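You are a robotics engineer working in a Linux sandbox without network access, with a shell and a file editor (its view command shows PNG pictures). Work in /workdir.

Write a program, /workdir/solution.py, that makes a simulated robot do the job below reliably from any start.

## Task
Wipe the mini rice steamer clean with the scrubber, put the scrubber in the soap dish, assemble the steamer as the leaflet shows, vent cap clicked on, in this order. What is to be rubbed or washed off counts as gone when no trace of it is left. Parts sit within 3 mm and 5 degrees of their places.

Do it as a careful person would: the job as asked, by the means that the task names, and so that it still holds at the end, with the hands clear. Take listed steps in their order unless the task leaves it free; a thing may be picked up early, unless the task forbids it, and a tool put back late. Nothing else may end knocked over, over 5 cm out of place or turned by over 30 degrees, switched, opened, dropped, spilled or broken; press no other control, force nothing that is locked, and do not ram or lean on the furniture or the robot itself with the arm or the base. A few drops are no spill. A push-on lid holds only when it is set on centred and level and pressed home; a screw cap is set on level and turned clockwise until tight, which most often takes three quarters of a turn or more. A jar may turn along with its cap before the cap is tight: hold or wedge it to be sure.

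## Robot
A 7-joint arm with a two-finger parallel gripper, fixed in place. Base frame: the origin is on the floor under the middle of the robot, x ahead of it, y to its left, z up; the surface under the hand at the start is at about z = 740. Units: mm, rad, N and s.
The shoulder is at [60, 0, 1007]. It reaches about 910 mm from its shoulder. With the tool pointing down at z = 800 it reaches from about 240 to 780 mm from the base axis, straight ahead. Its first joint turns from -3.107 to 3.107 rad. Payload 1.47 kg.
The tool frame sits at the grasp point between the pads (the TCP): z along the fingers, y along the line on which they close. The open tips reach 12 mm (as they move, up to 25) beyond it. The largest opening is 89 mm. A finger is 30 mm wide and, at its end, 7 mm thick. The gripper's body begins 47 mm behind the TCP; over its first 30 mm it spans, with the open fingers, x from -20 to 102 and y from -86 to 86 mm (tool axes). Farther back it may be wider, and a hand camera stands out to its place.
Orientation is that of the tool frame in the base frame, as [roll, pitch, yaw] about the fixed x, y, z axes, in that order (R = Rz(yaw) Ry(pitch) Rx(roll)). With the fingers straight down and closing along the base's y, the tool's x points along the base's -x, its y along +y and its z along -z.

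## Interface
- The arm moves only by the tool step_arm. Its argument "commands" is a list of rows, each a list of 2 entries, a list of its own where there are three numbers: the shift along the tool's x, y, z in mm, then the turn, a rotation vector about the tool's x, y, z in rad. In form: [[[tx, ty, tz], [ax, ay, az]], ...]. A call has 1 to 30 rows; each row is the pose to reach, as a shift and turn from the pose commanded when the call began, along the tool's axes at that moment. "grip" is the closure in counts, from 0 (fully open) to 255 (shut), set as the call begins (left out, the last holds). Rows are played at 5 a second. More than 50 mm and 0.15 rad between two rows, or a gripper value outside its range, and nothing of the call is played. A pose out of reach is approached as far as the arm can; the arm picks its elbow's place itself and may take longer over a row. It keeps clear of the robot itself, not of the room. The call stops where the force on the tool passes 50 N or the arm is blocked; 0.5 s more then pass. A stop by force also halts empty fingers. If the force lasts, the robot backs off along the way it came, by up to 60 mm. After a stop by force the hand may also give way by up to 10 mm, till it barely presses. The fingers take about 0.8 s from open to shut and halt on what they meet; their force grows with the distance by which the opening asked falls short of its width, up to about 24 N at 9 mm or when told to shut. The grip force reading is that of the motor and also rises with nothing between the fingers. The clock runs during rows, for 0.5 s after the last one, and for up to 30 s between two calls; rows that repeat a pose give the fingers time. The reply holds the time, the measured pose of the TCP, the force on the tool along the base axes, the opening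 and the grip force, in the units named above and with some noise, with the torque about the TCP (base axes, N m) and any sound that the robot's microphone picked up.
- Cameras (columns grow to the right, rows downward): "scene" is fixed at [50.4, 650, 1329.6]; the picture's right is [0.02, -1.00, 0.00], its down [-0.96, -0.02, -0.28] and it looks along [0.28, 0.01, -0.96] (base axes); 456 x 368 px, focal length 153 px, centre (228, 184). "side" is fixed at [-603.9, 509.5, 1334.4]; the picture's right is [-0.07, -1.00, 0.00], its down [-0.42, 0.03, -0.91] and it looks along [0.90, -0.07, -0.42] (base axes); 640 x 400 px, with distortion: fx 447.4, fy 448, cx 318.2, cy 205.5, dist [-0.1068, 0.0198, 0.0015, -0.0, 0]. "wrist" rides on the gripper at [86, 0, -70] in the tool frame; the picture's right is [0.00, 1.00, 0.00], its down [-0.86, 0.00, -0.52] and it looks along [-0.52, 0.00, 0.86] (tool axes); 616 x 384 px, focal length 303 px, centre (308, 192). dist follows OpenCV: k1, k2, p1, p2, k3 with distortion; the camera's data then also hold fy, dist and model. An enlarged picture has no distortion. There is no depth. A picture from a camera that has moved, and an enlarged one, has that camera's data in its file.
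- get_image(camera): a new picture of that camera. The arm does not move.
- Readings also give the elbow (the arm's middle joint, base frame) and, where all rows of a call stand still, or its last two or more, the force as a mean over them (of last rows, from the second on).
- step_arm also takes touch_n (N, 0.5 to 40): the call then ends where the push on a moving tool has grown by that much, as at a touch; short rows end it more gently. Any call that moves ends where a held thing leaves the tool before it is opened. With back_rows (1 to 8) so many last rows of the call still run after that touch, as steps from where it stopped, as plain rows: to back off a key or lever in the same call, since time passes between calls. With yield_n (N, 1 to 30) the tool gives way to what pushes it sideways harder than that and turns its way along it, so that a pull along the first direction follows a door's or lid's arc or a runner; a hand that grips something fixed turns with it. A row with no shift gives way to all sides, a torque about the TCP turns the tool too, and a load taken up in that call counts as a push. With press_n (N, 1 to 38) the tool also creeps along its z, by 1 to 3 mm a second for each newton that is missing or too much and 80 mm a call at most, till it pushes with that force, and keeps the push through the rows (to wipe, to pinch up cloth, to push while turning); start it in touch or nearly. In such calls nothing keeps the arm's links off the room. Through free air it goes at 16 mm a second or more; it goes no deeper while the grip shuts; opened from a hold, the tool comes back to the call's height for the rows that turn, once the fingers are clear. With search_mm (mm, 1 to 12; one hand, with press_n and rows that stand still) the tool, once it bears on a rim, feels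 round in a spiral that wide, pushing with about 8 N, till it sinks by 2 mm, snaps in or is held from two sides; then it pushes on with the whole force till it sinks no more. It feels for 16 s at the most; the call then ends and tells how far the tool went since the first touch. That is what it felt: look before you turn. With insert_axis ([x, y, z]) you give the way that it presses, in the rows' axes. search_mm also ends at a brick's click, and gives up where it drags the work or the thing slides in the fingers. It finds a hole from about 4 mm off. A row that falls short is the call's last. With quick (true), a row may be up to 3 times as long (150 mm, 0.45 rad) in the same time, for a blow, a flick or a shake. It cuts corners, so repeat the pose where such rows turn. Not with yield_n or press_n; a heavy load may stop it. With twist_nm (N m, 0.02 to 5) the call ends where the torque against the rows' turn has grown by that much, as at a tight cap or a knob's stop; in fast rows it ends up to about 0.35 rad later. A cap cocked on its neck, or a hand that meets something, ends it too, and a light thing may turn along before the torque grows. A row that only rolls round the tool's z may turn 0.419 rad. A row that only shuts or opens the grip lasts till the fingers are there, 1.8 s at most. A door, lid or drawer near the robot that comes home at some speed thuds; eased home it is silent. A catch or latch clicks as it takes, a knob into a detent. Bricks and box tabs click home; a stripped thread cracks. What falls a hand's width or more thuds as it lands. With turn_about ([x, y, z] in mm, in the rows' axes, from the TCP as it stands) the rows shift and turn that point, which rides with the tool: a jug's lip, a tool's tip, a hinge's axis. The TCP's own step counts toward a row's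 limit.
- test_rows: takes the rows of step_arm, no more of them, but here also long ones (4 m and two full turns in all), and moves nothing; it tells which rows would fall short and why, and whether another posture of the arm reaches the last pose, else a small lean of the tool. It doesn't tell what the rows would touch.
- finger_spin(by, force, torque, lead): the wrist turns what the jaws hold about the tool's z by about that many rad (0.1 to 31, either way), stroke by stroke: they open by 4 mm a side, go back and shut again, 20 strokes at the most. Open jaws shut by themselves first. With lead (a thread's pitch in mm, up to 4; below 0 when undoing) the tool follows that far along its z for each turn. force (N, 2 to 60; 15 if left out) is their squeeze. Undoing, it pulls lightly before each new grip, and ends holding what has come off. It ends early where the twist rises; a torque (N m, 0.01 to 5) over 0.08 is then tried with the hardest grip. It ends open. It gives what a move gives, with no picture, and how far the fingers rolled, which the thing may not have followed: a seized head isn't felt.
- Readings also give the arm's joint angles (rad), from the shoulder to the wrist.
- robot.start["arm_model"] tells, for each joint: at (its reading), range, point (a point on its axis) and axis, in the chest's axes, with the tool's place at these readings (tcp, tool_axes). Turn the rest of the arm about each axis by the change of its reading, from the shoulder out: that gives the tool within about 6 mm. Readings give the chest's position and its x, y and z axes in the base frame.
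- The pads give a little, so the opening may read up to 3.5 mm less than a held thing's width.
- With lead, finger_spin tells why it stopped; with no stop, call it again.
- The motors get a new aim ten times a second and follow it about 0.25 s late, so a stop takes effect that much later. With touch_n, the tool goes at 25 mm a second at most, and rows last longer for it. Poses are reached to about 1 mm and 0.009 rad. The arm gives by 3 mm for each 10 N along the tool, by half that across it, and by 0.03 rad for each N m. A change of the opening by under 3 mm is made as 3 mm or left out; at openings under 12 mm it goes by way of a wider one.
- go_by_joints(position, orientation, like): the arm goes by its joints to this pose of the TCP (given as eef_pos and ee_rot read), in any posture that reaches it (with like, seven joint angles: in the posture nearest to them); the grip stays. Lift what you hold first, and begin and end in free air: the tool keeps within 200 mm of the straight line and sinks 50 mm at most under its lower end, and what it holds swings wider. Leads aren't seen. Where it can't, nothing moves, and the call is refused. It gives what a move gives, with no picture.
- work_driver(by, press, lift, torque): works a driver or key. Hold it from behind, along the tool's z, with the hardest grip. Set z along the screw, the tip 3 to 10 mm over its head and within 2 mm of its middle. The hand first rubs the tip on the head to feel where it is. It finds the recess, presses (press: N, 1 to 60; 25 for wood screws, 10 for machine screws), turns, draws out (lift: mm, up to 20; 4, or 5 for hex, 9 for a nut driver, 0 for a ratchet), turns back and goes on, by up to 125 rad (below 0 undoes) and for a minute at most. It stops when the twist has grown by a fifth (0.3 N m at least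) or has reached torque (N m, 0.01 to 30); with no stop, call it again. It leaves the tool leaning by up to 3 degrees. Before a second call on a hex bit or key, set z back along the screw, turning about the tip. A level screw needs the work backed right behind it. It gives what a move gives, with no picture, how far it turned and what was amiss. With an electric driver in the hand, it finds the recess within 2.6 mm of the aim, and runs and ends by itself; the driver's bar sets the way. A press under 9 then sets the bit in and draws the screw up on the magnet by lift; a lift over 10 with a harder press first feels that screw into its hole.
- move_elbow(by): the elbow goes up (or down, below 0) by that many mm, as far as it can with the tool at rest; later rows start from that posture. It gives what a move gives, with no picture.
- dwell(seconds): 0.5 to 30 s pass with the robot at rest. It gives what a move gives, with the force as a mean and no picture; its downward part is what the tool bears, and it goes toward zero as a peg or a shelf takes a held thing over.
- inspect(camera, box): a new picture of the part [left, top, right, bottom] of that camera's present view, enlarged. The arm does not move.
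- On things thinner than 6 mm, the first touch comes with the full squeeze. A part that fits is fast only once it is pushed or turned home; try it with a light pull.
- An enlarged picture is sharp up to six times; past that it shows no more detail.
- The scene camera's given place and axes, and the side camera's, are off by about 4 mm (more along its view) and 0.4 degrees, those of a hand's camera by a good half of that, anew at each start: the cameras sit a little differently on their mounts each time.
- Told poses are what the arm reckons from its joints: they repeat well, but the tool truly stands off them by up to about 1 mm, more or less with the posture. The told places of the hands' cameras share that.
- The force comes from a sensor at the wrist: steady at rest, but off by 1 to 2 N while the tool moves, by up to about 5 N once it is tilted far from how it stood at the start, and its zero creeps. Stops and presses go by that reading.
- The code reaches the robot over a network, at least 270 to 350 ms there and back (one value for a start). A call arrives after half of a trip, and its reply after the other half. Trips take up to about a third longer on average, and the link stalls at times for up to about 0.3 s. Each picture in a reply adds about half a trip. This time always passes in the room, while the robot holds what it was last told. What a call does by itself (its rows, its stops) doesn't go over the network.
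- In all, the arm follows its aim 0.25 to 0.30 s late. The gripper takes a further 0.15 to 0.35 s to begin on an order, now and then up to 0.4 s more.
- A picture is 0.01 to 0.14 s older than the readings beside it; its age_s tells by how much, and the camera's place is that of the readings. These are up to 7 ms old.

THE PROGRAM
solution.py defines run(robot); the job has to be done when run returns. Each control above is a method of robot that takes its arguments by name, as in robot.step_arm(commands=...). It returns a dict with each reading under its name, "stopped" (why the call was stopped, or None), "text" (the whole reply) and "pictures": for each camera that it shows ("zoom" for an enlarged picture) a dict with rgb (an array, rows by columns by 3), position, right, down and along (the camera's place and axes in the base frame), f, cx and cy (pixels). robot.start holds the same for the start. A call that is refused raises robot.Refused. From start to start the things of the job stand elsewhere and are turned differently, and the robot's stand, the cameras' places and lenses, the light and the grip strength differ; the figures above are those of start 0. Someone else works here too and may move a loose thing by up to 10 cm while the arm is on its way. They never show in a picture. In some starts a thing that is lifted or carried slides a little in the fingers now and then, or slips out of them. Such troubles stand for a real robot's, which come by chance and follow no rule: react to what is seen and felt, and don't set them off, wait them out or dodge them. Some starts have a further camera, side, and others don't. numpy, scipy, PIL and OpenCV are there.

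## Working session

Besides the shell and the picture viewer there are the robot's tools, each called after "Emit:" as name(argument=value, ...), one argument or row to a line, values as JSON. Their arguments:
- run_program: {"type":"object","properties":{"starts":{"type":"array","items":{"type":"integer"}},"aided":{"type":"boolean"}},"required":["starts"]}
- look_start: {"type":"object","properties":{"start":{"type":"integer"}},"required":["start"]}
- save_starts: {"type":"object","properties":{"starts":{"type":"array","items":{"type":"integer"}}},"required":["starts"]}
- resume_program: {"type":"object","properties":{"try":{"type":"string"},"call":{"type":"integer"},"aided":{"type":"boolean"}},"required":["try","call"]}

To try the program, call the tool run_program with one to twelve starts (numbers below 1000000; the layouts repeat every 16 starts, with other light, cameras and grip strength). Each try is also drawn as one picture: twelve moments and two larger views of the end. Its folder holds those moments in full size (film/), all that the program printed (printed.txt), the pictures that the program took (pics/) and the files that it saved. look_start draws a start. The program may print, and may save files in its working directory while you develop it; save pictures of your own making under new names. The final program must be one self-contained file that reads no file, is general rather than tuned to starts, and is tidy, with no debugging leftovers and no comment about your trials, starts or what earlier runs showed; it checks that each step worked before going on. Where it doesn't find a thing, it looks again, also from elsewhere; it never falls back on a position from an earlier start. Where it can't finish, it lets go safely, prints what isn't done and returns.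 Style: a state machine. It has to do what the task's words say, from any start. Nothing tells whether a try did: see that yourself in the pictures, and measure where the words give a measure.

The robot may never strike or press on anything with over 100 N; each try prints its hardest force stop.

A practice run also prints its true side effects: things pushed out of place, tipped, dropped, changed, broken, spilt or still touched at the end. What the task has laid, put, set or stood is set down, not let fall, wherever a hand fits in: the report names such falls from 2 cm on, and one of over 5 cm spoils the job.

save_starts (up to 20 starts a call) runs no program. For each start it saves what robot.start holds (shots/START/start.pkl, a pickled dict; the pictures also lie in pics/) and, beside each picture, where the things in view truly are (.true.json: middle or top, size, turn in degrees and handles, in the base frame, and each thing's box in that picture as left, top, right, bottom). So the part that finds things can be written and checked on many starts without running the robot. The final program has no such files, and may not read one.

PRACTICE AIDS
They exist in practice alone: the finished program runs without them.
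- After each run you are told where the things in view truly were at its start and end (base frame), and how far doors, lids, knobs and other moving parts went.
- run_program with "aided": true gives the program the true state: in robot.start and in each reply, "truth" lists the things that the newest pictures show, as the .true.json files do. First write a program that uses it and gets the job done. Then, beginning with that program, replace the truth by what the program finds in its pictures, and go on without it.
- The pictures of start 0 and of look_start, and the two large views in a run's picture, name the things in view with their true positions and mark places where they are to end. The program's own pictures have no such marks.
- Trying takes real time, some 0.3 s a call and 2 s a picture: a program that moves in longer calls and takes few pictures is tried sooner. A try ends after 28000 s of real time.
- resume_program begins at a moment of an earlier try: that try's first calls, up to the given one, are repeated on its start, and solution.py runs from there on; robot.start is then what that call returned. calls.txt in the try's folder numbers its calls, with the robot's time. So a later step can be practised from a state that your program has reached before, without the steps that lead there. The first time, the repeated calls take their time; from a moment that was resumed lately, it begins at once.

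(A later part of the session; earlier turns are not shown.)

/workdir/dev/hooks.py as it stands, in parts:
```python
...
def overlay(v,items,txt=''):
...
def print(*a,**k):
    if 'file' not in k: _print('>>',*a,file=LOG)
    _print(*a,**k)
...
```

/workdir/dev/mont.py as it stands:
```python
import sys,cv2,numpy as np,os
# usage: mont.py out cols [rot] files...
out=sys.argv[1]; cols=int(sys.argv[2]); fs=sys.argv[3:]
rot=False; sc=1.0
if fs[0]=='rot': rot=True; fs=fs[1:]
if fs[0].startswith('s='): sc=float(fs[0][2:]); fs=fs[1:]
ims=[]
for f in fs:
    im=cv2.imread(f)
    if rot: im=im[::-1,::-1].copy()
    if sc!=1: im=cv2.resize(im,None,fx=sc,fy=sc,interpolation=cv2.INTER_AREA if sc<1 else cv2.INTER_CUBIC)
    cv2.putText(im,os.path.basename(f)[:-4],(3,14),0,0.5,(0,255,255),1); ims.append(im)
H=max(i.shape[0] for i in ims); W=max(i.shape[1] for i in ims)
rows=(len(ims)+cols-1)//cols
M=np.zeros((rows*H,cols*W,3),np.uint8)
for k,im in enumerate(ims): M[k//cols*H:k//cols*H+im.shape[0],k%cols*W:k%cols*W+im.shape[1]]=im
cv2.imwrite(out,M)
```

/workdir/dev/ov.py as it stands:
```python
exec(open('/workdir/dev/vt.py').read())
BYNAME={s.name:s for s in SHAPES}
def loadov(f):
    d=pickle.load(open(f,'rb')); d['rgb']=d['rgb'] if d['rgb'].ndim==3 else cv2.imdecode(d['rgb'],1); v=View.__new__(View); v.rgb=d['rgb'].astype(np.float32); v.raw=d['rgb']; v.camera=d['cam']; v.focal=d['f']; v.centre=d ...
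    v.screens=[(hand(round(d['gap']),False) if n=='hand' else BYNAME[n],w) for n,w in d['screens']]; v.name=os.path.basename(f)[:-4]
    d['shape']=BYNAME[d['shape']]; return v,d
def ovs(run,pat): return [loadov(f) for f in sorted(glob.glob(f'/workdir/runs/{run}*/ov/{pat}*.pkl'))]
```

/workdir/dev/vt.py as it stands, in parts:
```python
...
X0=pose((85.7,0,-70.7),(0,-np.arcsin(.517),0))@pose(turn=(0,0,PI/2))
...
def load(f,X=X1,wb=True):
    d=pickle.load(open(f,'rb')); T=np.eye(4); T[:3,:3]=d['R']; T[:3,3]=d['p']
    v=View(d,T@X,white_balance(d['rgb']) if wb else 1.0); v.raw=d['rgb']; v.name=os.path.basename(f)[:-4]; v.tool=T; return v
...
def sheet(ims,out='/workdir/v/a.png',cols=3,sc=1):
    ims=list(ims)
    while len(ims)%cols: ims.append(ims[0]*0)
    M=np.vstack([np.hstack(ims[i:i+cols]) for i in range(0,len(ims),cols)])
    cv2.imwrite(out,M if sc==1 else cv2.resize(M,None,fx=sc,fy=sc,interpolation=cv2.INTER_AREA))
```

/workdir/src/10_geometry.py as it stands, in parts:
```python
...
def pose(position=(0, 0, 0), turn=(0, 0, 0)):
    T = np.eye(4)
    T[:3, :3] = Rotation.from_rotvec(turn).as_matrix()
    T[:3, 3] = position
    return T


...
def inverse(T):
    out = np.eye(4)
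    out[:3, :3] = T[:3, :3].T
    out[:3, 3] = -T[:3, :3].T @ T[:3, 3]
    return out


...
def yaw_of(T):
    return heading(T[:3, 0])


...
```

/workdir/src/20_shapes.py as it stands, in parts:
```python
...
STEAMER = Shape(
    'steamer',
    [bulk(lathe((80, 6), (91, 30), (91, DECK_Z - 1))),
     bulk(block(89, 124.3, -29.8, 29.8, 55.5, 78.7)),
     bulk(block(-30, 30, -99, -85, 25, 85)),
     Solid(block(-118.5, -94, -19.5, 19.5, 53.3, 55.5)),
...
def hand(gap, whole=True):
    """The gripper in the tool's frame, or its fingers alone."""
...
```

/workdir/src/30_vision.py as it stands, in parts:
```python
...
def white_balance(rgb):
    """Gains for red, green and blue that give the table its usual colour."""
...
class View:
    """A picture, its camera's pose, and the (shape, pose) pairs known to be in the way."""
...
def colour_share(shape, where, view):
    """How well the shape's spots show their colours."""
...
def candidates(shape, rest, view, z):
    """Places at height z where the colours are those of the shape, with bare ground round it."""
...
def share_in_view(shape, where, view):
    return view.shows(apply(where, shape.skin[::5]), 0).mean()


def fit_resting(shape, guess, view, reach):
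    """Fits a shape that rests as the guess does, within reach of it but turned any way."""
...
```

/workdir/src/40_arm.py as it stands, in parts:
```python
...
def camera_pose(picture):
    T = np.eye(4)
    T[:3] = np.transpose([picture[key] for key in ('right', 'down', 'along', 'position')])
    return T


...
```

View /workdir/v/a.png

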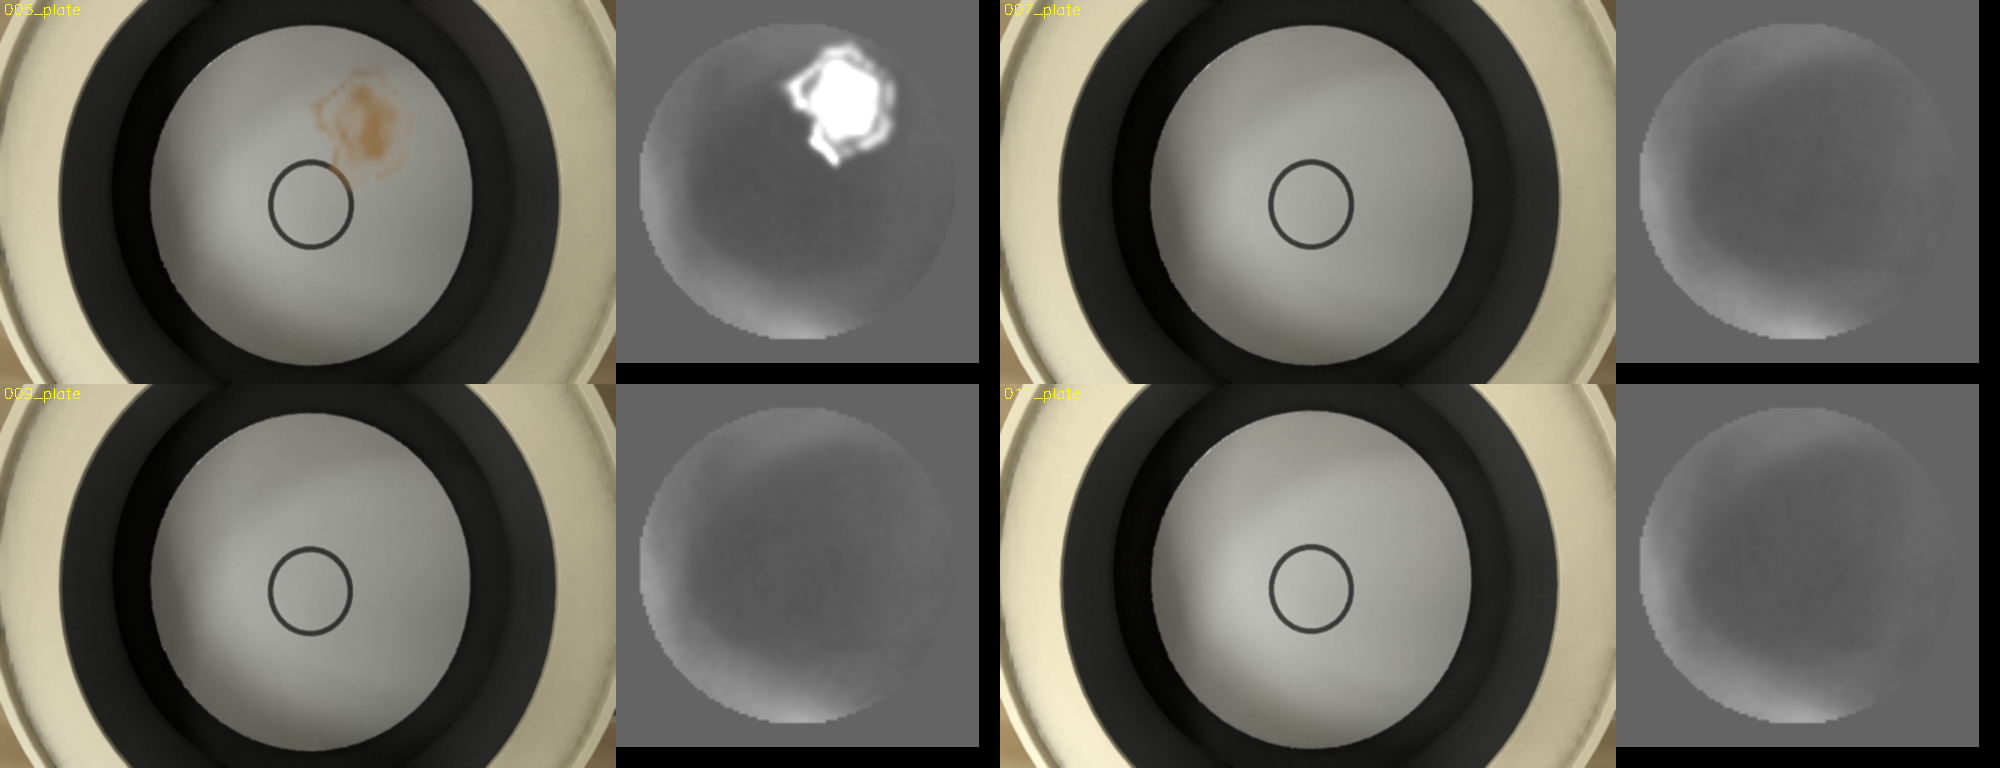

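```bash
cd /workdir && L=runs/012_start0/log.txt; sed -n 37,52p $L | cut -c1-130; awk '/== place lid/{c++} c>=1' $L | grep -v "dwell\|inspect\|get_image" | sed -n 1,95p | cut -c1-250
```

```text
!! Trouble('the steamer is not to be seen')
>> survey (start): the steamer is not to be seen
== recover  call 35
  36 65s step_arm {'commands': 1} [577.5, 315.5, 1053.4] F [-0.9, -0.3, -0.1] M [0.04, -0.1, 0.0] gap 88.9 gf 0.1   
== survey  call 36
  37 68s step_arm {'commands': 9} [330.6, 423.0, 1055.8] F [-0.7, 0.1, 0.4] M [-0.02, -0.07, -0.04] gap 88.9 gf 0.0   
  38 69s dwell {'seconds': 0.5} [331.1, 423.2, 1055.7] F [-0.6, 0.1, 0.5] M [-0.04, -0.05, -0.03] gap 88.9 gf 0.0   
  39 get_image {'camera': 'wrist'}
  40 74s step_arm {'commands': 18} [359.6, 505.7, 989.2] F [-1.1, 0.0, 0.2] M [0.02, -0.13, 0.06] gap 88.9 gf 0.0   
  41 76s dwell {'seconds': 0.5} [359.4, 505.6, 989.2] F [-0.7, -0.4, 0.6] M [0.07, -0.06, 0.06] gap 88.9 gf 0.1   
  42 get_image {'camera': 'wrist'}
  43 78s move_elbow {'by': 150} [360.1, 505.4, 989.4] F [-0.9, -0.2, 0.1] M [0.02, -0.11, 0.05] gap 88.9 gf 0.0   out of reach, ap
  44 80s step_arm {'commands': 9} [412.9, 462.8, 992.2] F [-1.0, 0.0, 0.3] M [-0.01, -0.15, -0.01] gap 88.9 gf 0.0   
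  45 82s dwell {'seconds': 0.5} [413.6, 463.1, 992.3] F [-0.6, -0.4, 0.4] M [0.05, -0.08, 0.0] gap 88.9 gf 0.0   
  46 get_image {'camera': 'wrist'}
  47 89s step_arm {'commands': 30} [374.1, 492.4, 992.2] F [-0.7, -0.2, 0.2] M [0.03, -0.1, 0.0] gap 88.9 gf 0.0   
== place lid call 278
  279 492s step_arm {'commands': 22} [378.2, 477.9, 993.5] F [-0.6, 0.3, -2.7] M [-0.07, -0.09, 0.02] gap 14.0 gf 24.0   
  280 494s step_arm {'commands': 1} [378.3, 478.2, 980.0] F [-0.8, 0.3, -2.0] M [-0.05, -0.09, 0.01] gap 14.0 gf 24.0   
FIT 054_measure_base_steamer 1.00 n18 [393.4 486.3 741.1] y-39.5 t0.0 d [ 0.3 -0.2  0. ] [ 0.   0.  -0.2] T [396.0, 485.0, 812.0] y-40.0 t0 z[740.0, 884.0]
FIT 055_measure_held_lid 0.92 n131 [392.8 487.4 906.6] y-39.5 t0.5 d [-0.2 -0.2 -0.1] [-0.3  0.6 -0.2] T [397.0, 492.0, 938.0] y-39.0 t0 z[905.0, 970.0]
  284 497s step_arm {'commands': 2} [378.9, 477.2, 960.4] F [-0.8, -0.1, -2.2] M [0.0, -0.11, 0.03] gap 14.0 gf 23.3   
FIT 056_measure_held_lid 0.93 n131 [393.3 486.6 886.9] y-39.0 t0.1 d [ 0. -0.  0.] [-0.1 -0.1 -0.1] T [398.0, 491.0, 918.0] y-39.0 t1 z[885.0, 951.0]
FIT 057_measure_base_steamer 0.96 n23 [392.9 486.2 741.1] y-39.4 t0.0 d [-0.2 -0.3  0. ] [ 0.   0.  -0.1] T [396.0, 485.0, 812.0] y-40.0 t0 z[740.0, 884.0]
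  288 502s step_arm {'commands': 9, 'touch_n': 4} [378.8, 476.7, 945.4] F [-0.6, -0.3, -1.6] M [0.01, -0.12, 0.05] gap 14.0 gf 24.2 q [ 1.06  0.41  0.06  1.58 -0.36  1.23  1.93] STOP stopped in row 7: the force on the tool changed by as much as was a
>> lid: short by 5.4
  289 504s step_arm {'commands': 4, 'grip': 182} [378.8, 476.7, 945.5] F [-0.7, -0.3, -0.1] M [0.04, -0.11, 0.04] gap 25.4 gf 0.0   
== check lid call 289
  290 505s step_arm {'commands': 2} [378.7, 476.6, 999.9] F [-0.6, 0.2, -0.6] M [-0.02, -0.1, 0.02] gap 25.4 gf 0.0   
FIT 058_check_lid 0.97 n154 [393.3 485.7 871.5] y-38.9 t0.3 d [ 0.2 -0.8  4.4] [-0.3 -0.   0.4] T [398.0, 491.0, 903.0] y-39.0 t0 z[871.0, 934.0]
>> lid: [  0.7   -0.46 130.44] [-0.24 -0.2   0.45] 0.974025974025974
== choose lid call 292
== pick valve call 292
  293 510s step_arm {'commands': 4, 'grip': 145} [378.8, 476.6, 1000.2] F [-0.8, -0.3, 0.0] M [0.06, -0.12, 0.05] gap 38.2 gf 0.1   
  294 517s step_arm {'commands': 27} [73.6, 601.3, 996.0] F [-0.9, 0.5, 0.0] M [-0.04, -0.14, -0.01] gap 38.2 gf 0.1   
  295 519s step_arm {'commands': 6} [76.1, 701.2, 879.0] F [-0.7, 0.2, -0.4] M [-0.02, -0.1, -0.01] gap 38.2 gf 0.0   
FIT 059_pick_valve 1.00 n163 [ 76.5 702.1 743.8] y0.0 t0.0 d [-0.   0.1  4.5] [0. 0. 0.] T [76.0, 702.0, 754.0] y135.0 t0 z[744.0, 765.0]
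  298 522s step_arm {'commands': 3} [76.2, 701.7, 803.2] F [-0.3, 0.3, 0.4] M [-0.03, -0.05, 0.0] gap 38.2 gf 0.2   
FIT 060_pick_valve 1.00 n163 [ 76.2 702.2 744.3] y0.0 t0.0 d [-0.3  0.1  0.4] [0. 0. 0.] T [76.0, 702.0, 754.0] y135.0 t0 z[744.0, 765.0]
FIT 061_pick_valve 1.00 n326 [ 76.4 702.3 744.4] y0.0 t0.0 d [0.1 0.1 0.2] [0. 0. 0.] T [76.0, 702.0, 754.0] y135.0 t0 z[744.0, 765.0]
  301 526s step_arm {'commands': 5, 'touch_n': 5} [76.4, 701.1, 783.6] F [-0.3, -0.1, -0.1] M [0.03, -0.05, 0.0] gap 38.2 gf 0.1   
  302 528s step_arm {'commands': 4, 'grip': 255} [76.4, 701.1, 783.9] F [-0.4, 0.0, -0.1] M [0.02, -0.06, 0.0] gap 17.9 gf 23.9   
  303 530s step_arm {'commands': 4} [76.4, 701.0, 814.4] F [-0.4, 0.1, -0.3] M [0.0, -0.06, -0.01] gap 17.9 gf 24.4   
  304 532s step_arm {'commands': 10} [76.3, 701.8, 1009.1] F [-0.7, 0.2, 0.0] M [-0.02, -0.11, -0.01] gap 17.9 gf 23.7   
  305 534s step_arm {'commands': 4} [74.3, 601.0, 1008.3] F [-0.8, 0.1, -0.4] M [0.0, -0.11, 0.0] gap 17.9 gf 23.8   
== place valve call 305
  306 538s step_arm {'commands': 11} [406.6, 501.1, 1011.2] F [-0.7, 0.2, -0.3] M [-0.02, -0.11, -0.01] gap 17.9 gf 24.2   
  307 539s step_arm {'commands': 2} [419.1, 516.3, 976.4] F [-0.8, 0.1, -0.1] M [-0.01, -0.11, 0.0] gap 17.9 gf 24.2   
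FIT 062_measure_base_lid 0.90 n101 [393.9 485.5 871.7] y-38.8 t0.0 d [ 0.5 -0.2  0.1] [0.  0.  0.5] T [398.0, 491.0, 903.0] y-39.0 t0 z[871.0, 934.0]
FIT 063_measure_held_valve 1.00 n67 [419.4 517.5 936.9] y-39.3 t1.0 d [-0.5 -0.1  0.1] [-0. -1.  0.] T [419.0, 518.0, 947.0] y95.0 t0 z[936.0, 957.0]
  311 542s step_arm {'commands': 2} [419.3, 516.9, 958.4] F [-0.7, -0.1, -0.3] M [0.02, -0.11, 0.0] gap 17.9 gf 23.3   
FIT 064_measure_held_valve 1.00 n68 [420.  517.9 918.6] y-38.8 t0.2 d [ 0.1 -0.  -0. ] [0.1 0.1 0. ] T [420.0, 518.0, 929.0] y96.0 t1 z[918.0, 939.0]
FIT 065_measure_base_lid 0.91 n85 [393.9 485.5 871.7] y-38.8 t0.0 d [ 0.  0. -0.] [ 0.  0. -0.] T [398.0, 491.0, 903.0] y-39.0 t0 z[871.0, 934.0]
  315 547s step_arm {'commands': 10, 'touch_n': 4} [419.3, 516.5, 941.3] F [-0.5, 0.2, 0.5] M [0.01, -0.09, 0.01] gap 17.9 gf 24.0 q [ 0.74  0.43  0.27  1.61 -0.16  0.93  0.17] STOP stopped in row 8: the force on the tool changed by as much as was as
>> valve: short by 6.1
  316 549s step_arm {'commands': 4, 'grip': 168} [419.3, 516.5, 941.3] F [-0.7, 0.0, -0.1] M [0.02, -0.1, 0.01] gap 30.0 gf 0.1   
== check valve call 316
  317 550s step_arm {'commands': 2} [419.0, 516.4, 995.8] F [-0.9, -0.4, -0.7] M [0.07, -0.14, 0.0] gap 30.0 gf 0.1   
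FIT 066_check_valve 1.00 n74 [419.6 517.2 899.8] y-38.6 t0.6 d [-0.6 -0.9  4.1] [0.6 0.2 0.2] T [420.0, 518.0, 911.0] y96.0 t0 z[901.0, 922.0]
>> valve: [ 0.14 40.84 28.12] [0.32 0.55 0.19] 1.0
== choose valve call 319
== pick vent cap call 319
  320 555s step_arm {'commands': 4, 'grip': 89} [419.5, 517.0, 996.2] F [-0.7, -0.1, -0.2] M [0.03, -0.1, 0.0] gap 58.1 gf 0.0   
  321 556s step_arm {'commands': 1} [408.6, 500.3, 995.9] F [-0.6, -0.1, -0.1] M [0.01, -0.07, 0.0] gap 58.1 gf 0.0   
  322 558s step_arm {'commands': 9} [508.5, 239.3, 991.4] F [-1.0, 0.2, -0.2] M [-0.03, -0.15, 0.01] gap 58.1 gf 0.1   
  323 560s step_arm {'commands': 4} [509.8, 238.5, 877.1] F [-1.0, -0.5, 0.1] M [0.08, -0.16, 0.01] gap 58.1 gf 0.0   
FIT 067_pick_cap 1.00 n275 [507.6 237.6 744.6] y0.0 t0.0 d [-2.  -1.6  0.1] [0. 0. 0.] T [508.0, 238.0, 757.0] y134.0 t0 z[744.0, 771.0]
  326 564s step_arm {'commands': 3} [507.6, 238.2, 804.1] F [-0.7, 0.2, -0.2] M [-0.03, -0.1, 0.01] gap 58.1 gf 0.1   
FIT 068_pick_cap 0.99 n275 [507.5 237.5 744.4] y0.0 t0.0 d [-0.  -0.1 -0.1] [0. 0. 0.] T [508.0, 238.0, 757.0] y134.0 t0 z[744.0, 771.0]
FIT 069_pick_cap 0.99 n550 [507.6 237.5 744.5] y0.0 t0.0 d [0.  0.1 0. ] [0. 0. 0.] T [508.0, 238.0, 757.0] y134.0 t0 z[744.0, 771.0]
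  329 568s step_arm {'commands': 7, 'touch_n': 5} [507.5, 237.3, 777.2] F [-0.9, 0.1, -0.2] M [-0.01, -0.13, 0.01] gap 58.1 gf 0.0   
  330 570s step_arm {'commands': 4, 'grip': 255} [507.4, 237.4, 777.3] F [-0.7, 0.1, -0.2] M [-0.02, -0.1, 0.01] gap 37.8 gf 23.5   
  331 572s step_arm {'commands': 4} [507.5, 237.2, 807.2] F [-0.8, -0.3, -0.4] M [0.05, -0.13, 0.0] gap 37.8 gf 23.6   
  332 574s step_arm {'commands': 10} [507.6, 237.5, 1002.4] F [-0.7, -0.1, -0.3] M [0.01, -0.1, 0.01] gap 37.8 gf 23.8   
== place vent cap call 332
  333 577s step_arm {'commands': 9} [409.4, 502.0, 1002.2] F [-0.5, 0.2, -0.2] M [-0.02, -0.07, 0.01] gap 37.8 gf 24.2   
  334 579s step_arm {'commands': 2} [421.6, 518.4, 976.1] F [-0.6, 0.1, -0.1] M [0.0, -0.1, 0.02] gap 37.8 gf 23.8   
FIT 070_measure_base_lid 0.87 n92 [394.1 485.8 871.6] y-38.8 t0.0 d [ 0.2  0.3 -0.1] [0. 0. 0.] T [398.0, 491.0, 903.0] y-39.0 t0 z[871.0, 934.0]
FIT 071_measure_held_cap 1.00 n180 [421.1 518.  943. ] y36.2 t0.3 d [-0.4 -0.   0.2] [-0.1 -0.3  0. ] T [421.0, 518.0, 956.0] y171.0 t0 z[943.0, 970.0]
  338 582s step_arm {'commands': 2} [419.3, 518.3, 956.3] F [-0.5, 0.3, 0.1] M [-0.04, -0.07, 0.0] gap 37.8 gf 24.0   
FIT 072_measure_held_cap 0.99 n179 [419.2 518.2 923.5] y36.2 t0.2 d [-0.  -0.  -0.1] [ 0.  -0.1 -0. ] T [419.0, 519.0, 937.0] y171.0 t0 z[923.0, 950.0]
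FIT 073_measure_base_lid 0.84 n88 [393.8 485.5 871.5] y-38.8 t0.0 d [-0.4 -0.3 -0.1] [0. 0. 0.] T [398.0, 491.0, 903.0] y-39.0 t0 z[871.0, 934.0]
  342 587s step_arm {'commands': 9, 'touch_n': 4} [420.4, 518.1, 935.7] F [-1.0, -0.3, 0.8] M [-0.02, -0.13, 0.01] gap 37.8 gf 23.7 q [ 0.73  0.61  0.34  1.32 -0.19  1.24 -0.09] STOP stopped in row 9: the force on the tool changed by as much as was a
>> vent cap: short by 1.2
  343 589s step_arm {'commands': 4, 'grip': 112} [420.4, 518.1, 935.8] F [-0.8, 0.2, -0.1] M [-0.02, -0.12, 0.01] gap 49.9 gf 0.0   
== push vent cap call 343
  344 591s step_arm {'commands': 1} [420.0, 518.1, 959.5] F [-0.7, 0.1, -0.2] M [-0.01, -0.1, 0.01] gap 49.9 gf 0.1   
  345 594s step_arm {'commands': 4, 'grip': 221} [420.1, 518.4, 960.6] F [-0.9, 0.2, -0.4] M [-0.03, -0.14, 0.01] gap 12.1 gf 0.1   
  346 599s step_arm {'commands': 19, 'touch_n': 30} [420.4, 518.8, 953.2] F [-5.4, -7.2, 26.7] M [-0.41, 0.2, 0.01] gap 12.5 gf 0.9   heard: snap
== check vent cap call 346
  347 600s step_arm {'commands': 2} [420.7, 518.6, 986.5] F [-1.2, 0.0, -0.6] M [0.01, -0.19, 0.0] gap 12.1 gf 0.1   
!! Trouble('the arm did not get through')
>> check (vent cap): the arm did not get through
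== recover vent cap call 347
  348 602s step_arm {'commands': 4, 'grip': 112} [420.6, 518.8, 986.5] F [-0.7, 0.2, -0.5] M [-0.01, -0.11, 0.0] gap 49.9 gf 0.2   
  349 604s step_arm {'commands': 1} [420.5, 518.7, 993.3] F [-0.7, -0.3, -0.1] M [0.05, -0.11, 0.0] gap 49.9 gf 0.1   
  350 605s step_arm {'commands': 1} [409.2, 501.2, 991.6] F [-0.4, -0.2, -0.2] M [0.04, -0.07, 0.0] gap 49.9 gf 0.0   
== choose vent cap call 350
== pick vent cap call 350
  351 609s step_arm {'commands': 4, 'grip': 89} [409.2, 501.3, 991.5] F [-0.4, 0.0, -0.4] M [0.01, -0.07, 0.0] gap 58.1 gf 0.1   
  352 611s step_arm {'commands': 3} [408.5, 502.0, 1035.8] F [-1.0, 0.3, -0.6] M [-0.04, -0.14, 0.0] gap 58.1 gf 0.0   
  353 612s step_arm {'commands': 1} [420.3, 519.2, 1036.5] F [-0.2, 0.5, 0.2] M [-0.06, -0.03, 0.0] gap 58.1 gf 0.1   
FIT 074_pick_cap 1.00 n264 [420.2 518.3 901.9] y36.2 t0.2 d [ 0.   0.2 -0.8] [0. 0. 0.] T [420.0, 518.0, 915.0] y171.0 t0 z[901.0, 928.0]
  356 616s step_arm {'commands': 3} [420.2, 518.1, 961.5] F [-0.6, 0.3, -0.4] M [-0.03, -0.08, 0.01] gap 58.1 gf 0.0   
FIT 075_pick_cap 1.00 n248 [420.1 518.  901.4] y36.2 t0.2 d [-0.1 -0.3 -0.5] [0. 0. 0.] T [420.0, 518.0, 915.0] y171.0 t0 z[901.0, 928.0]
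FIT 076_pick_cap 1.00 n504 [420.1 518.1 901.5] y36.2 t0.2 d [0.  0.1 0.1] [0. 0. 0.] T [420.0, 518.0, 915.0] y171.0 t0 z[901.0, 928.0]
  359 621s step_arm {'commands': 7, 'touch_n': 5} [420.5, 518.3, 935.3] F [-0.5, -0.1, 0.1] M [0.02, -0.07, 0.01] gap 58.1 gf 0.0   
  360 624s step_arm {'commands': 4, 'grip': 255} [420.4, 518.3, 934.9] F [-0.7, -0.2, -0.2] M [0.04, -0.11, 0.0] gap 37.8 gf 23.8   
  361 625s step_arm {'commands': 4} [420.8, 518.4, 965.3] F [-0.3, -0.3, -2.5] M [0.12, -0.1, 0.0] gap 37.8 gf 23.4   
  362 626s step_arm {'commands': 2} [420.0, 518.4, 1002.3] F [-0.7, 0.2, -2.2] M [0.05, -0.16, 0.0] gap 37.8 gf 23.9   
  363 628s step_arm {'commands': 1} [410.0, 501.6, 1003.5] F [-0.7, 0.4, -1.8] M [0.0, -0.15, 0.0] gap 37.8 gf 23.2   
```

```bash
cd /workdir && cat >> dev/ov.py <<'EOF'
import json
def runpic(run,name):
    f=glob.glob(f'/workdir/runs/{run}*/pics/{name}*.png')[0]; j=json.load(open(f[:-4]+'.json')); j['rgb']=cv2.imread(f)[...,::-1].copy()
    v=View(j,camera_pose(j),white_balance(j['rgb'])); v.raw=j['rgb']; v.name=name; v.tool=v.camera@inverse(X0); v.screens=[(hand(89,False),v.tool)]; return v
EOF
cat > /tmp/t.py <<'EOF'
exec(open('/workdir/dev/ov.py').read())
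ims=[]
for n in ('003','015','025'):
    v=runpic('012',n); C=candidates(STEAMER,np.eye(4),v,742); it=[]
    for g in C:
        f=fit_resting(STEAMER,g,v,10); print(n,g[:3,3],f.pose[:3,3],np.degrees(yaw_of(f.pose)),f.share,colour_share(STEAMER,f.pose,v),share_in_view(STEAMER,f.pose,v)); it.append((STEAMER,f.pose))
    ims.append(overlay(v,it))
sheet(ims)
EOF
rm -f v/a.png; OMP_NUM_THREADS=1 python /tmp/t.py
```

```text
Traceback (most recent call last):
  File "/tmp/t.py", line 4, in <module>
    v=runpic('012',n); C=candidates(STEAMER,np.eye(4),v,742); it=[]
  File "<string>", line 10, in runpic
IndexError: list index out of range
```

View /workdir/v/a.png

```text
The path /workdir/v/a.png does not exist. Please provide a valid path.
```

```bash
cd /workdir && ls runs/012_start0/pics | grep png | head -20 | tr '\n' ' '; sed -i "s/('003','015','025')/sys.argv[1:]/" /tmp/t.py; rm -f v/a.png; OMP_NUM_THREADS=1 python /tmp/t.py $(ls runs/012_start0/pics | grep wrist.png | cut -c1-3 | sed -n '2p;5p;11p')
```

```text
000_scene.png 000_side.png 000_wrist.png 004_wrist.png 009_wrist.png 015_wrist.png 019_wrist.png 023_wrist.png 027_wrist.png 032_wrist.png 038_wrist.png 045_wrist.png 050_wrist.png 054_wrist.png 059_wrist.png 066_wrist.png 070_wrist.png 073_wrist.png 079_wrist.png 086_wrist.png 004 [388.55 482.63 742.  ] [393.01 483.04 739.93] -38.60822208621098 0.6880733944954128 1.0 1.0
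050 [387.99 482.95 742.  ] [391.16 484.19 744.93] -39.48454461538578 0.9178082191780822 1.0 1.0
```

View /workdir/v/a.png

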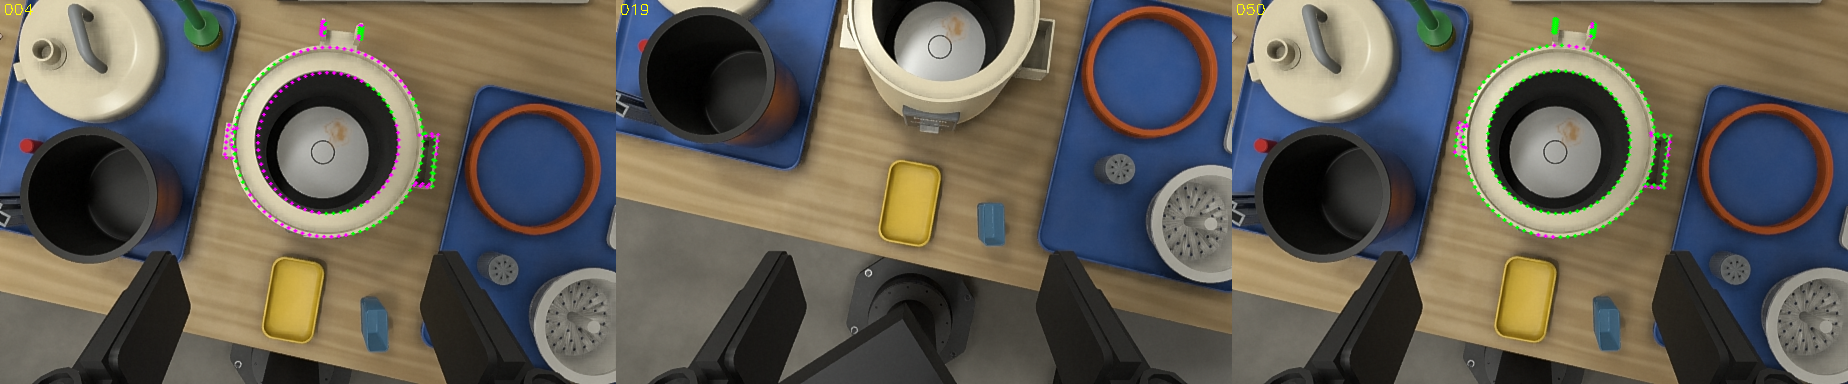

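```bash
cd /workdir && ls runs/012_start0/film; ls v | head -50; ls runs/00[1-5]*/ | head -80 | tr '\n' ' '
```

```text
00_0s.png
01_27s.png
02_63s.png
03_89s.png
04_131s.png
05_166s.png
06_231s.png
07_295s.png
08_414s.png
09_517s.png
10_672s.png
11_712s.png
a.png
b.png
scene0.png
scene1.png
side0.png
side1.png
wrist0.png
wrist1.png
runs/002_start1/: calls.txt film film.png pics printed.txt solution.py  runs/003_start1/: all.pkl all.png calls.txt film film.png p00.pkl p00.png p01.pkl p01.png p02.pkl p02.png p03.pkl p03.png p10.pkl p10.png p11.pkl p11.png p12.pkl p12.png p13.pkl p13.png p20.pkl p20.png p21.pkl p21.png p22.pkl p22.png p23.pkl p23.png pics printed.txt solution.py  runs/004_start1/: L0.pkl L0.png L1.pkl L1.png L2.pkl L2.png basket_a.pkl basket_a.png basket_top.pkl basket_top.png calls.txt cap_a.pkl cap_a.png cup_a.pkl cup_a.png cup_top.pkl cup_top.png dish.pkl dish.png film film.png holder_a.pkl holder_a.png holder_b.pkl holder_b.png holder_c.pkl holder_c.png holder_top.pkl holder_top.png lid_a.pkl lid_a.png lid_b.pkl lid_b.png lid_top.pkl lid_top.png paddle_a.pkl paddle_a.png 
```

View /workdir/runs/012_start0/film.png

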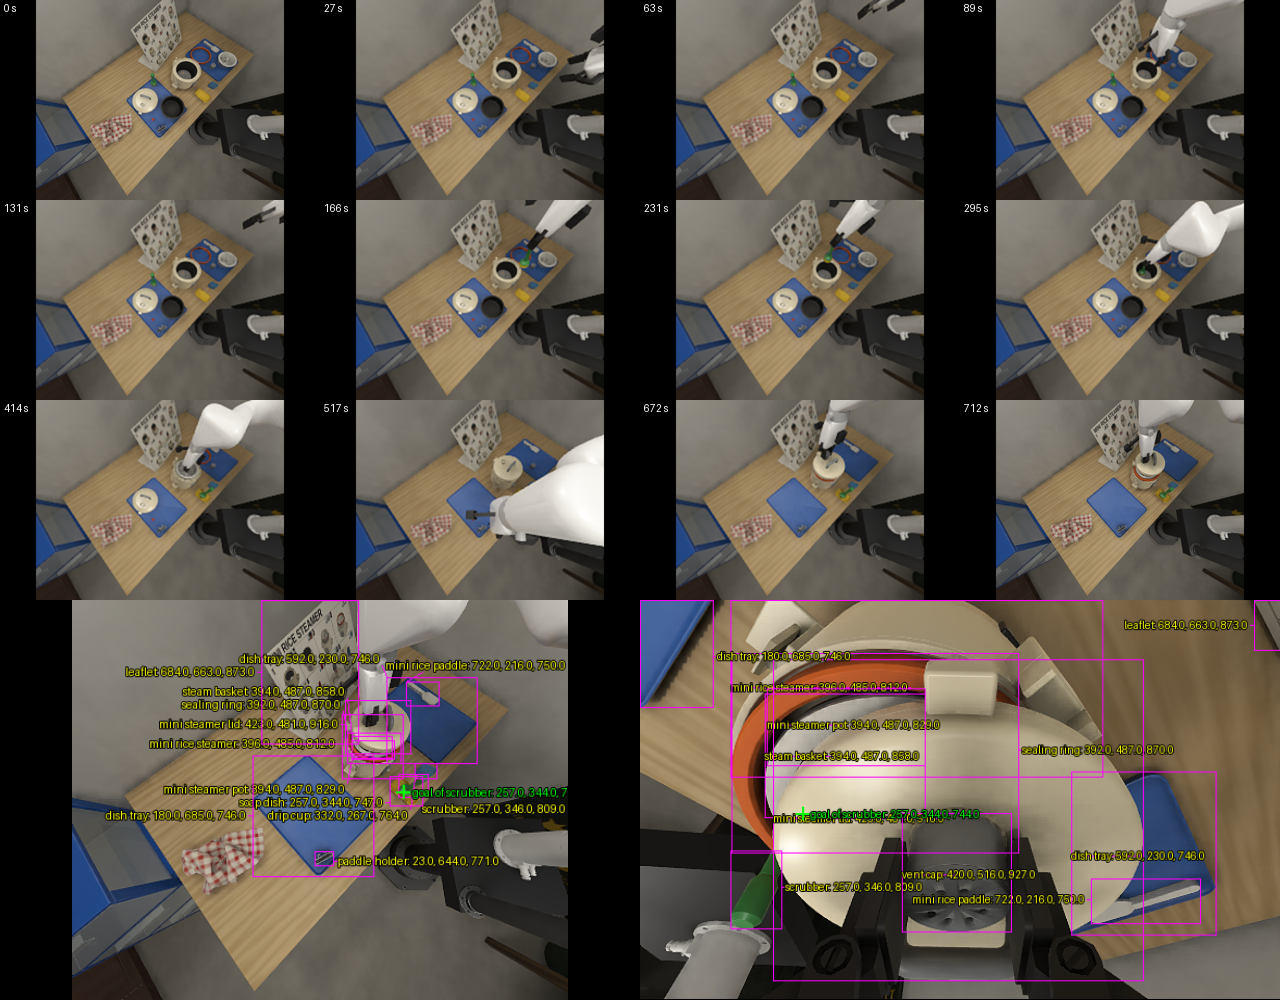

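```bash
cd /workdir && rm -f v/a.png; D=runs/003_start1; python dev/mont.py v/a.png 4 s=0.8 $D/p1?.png $D/p2?.png
```

```text
(no output)
```

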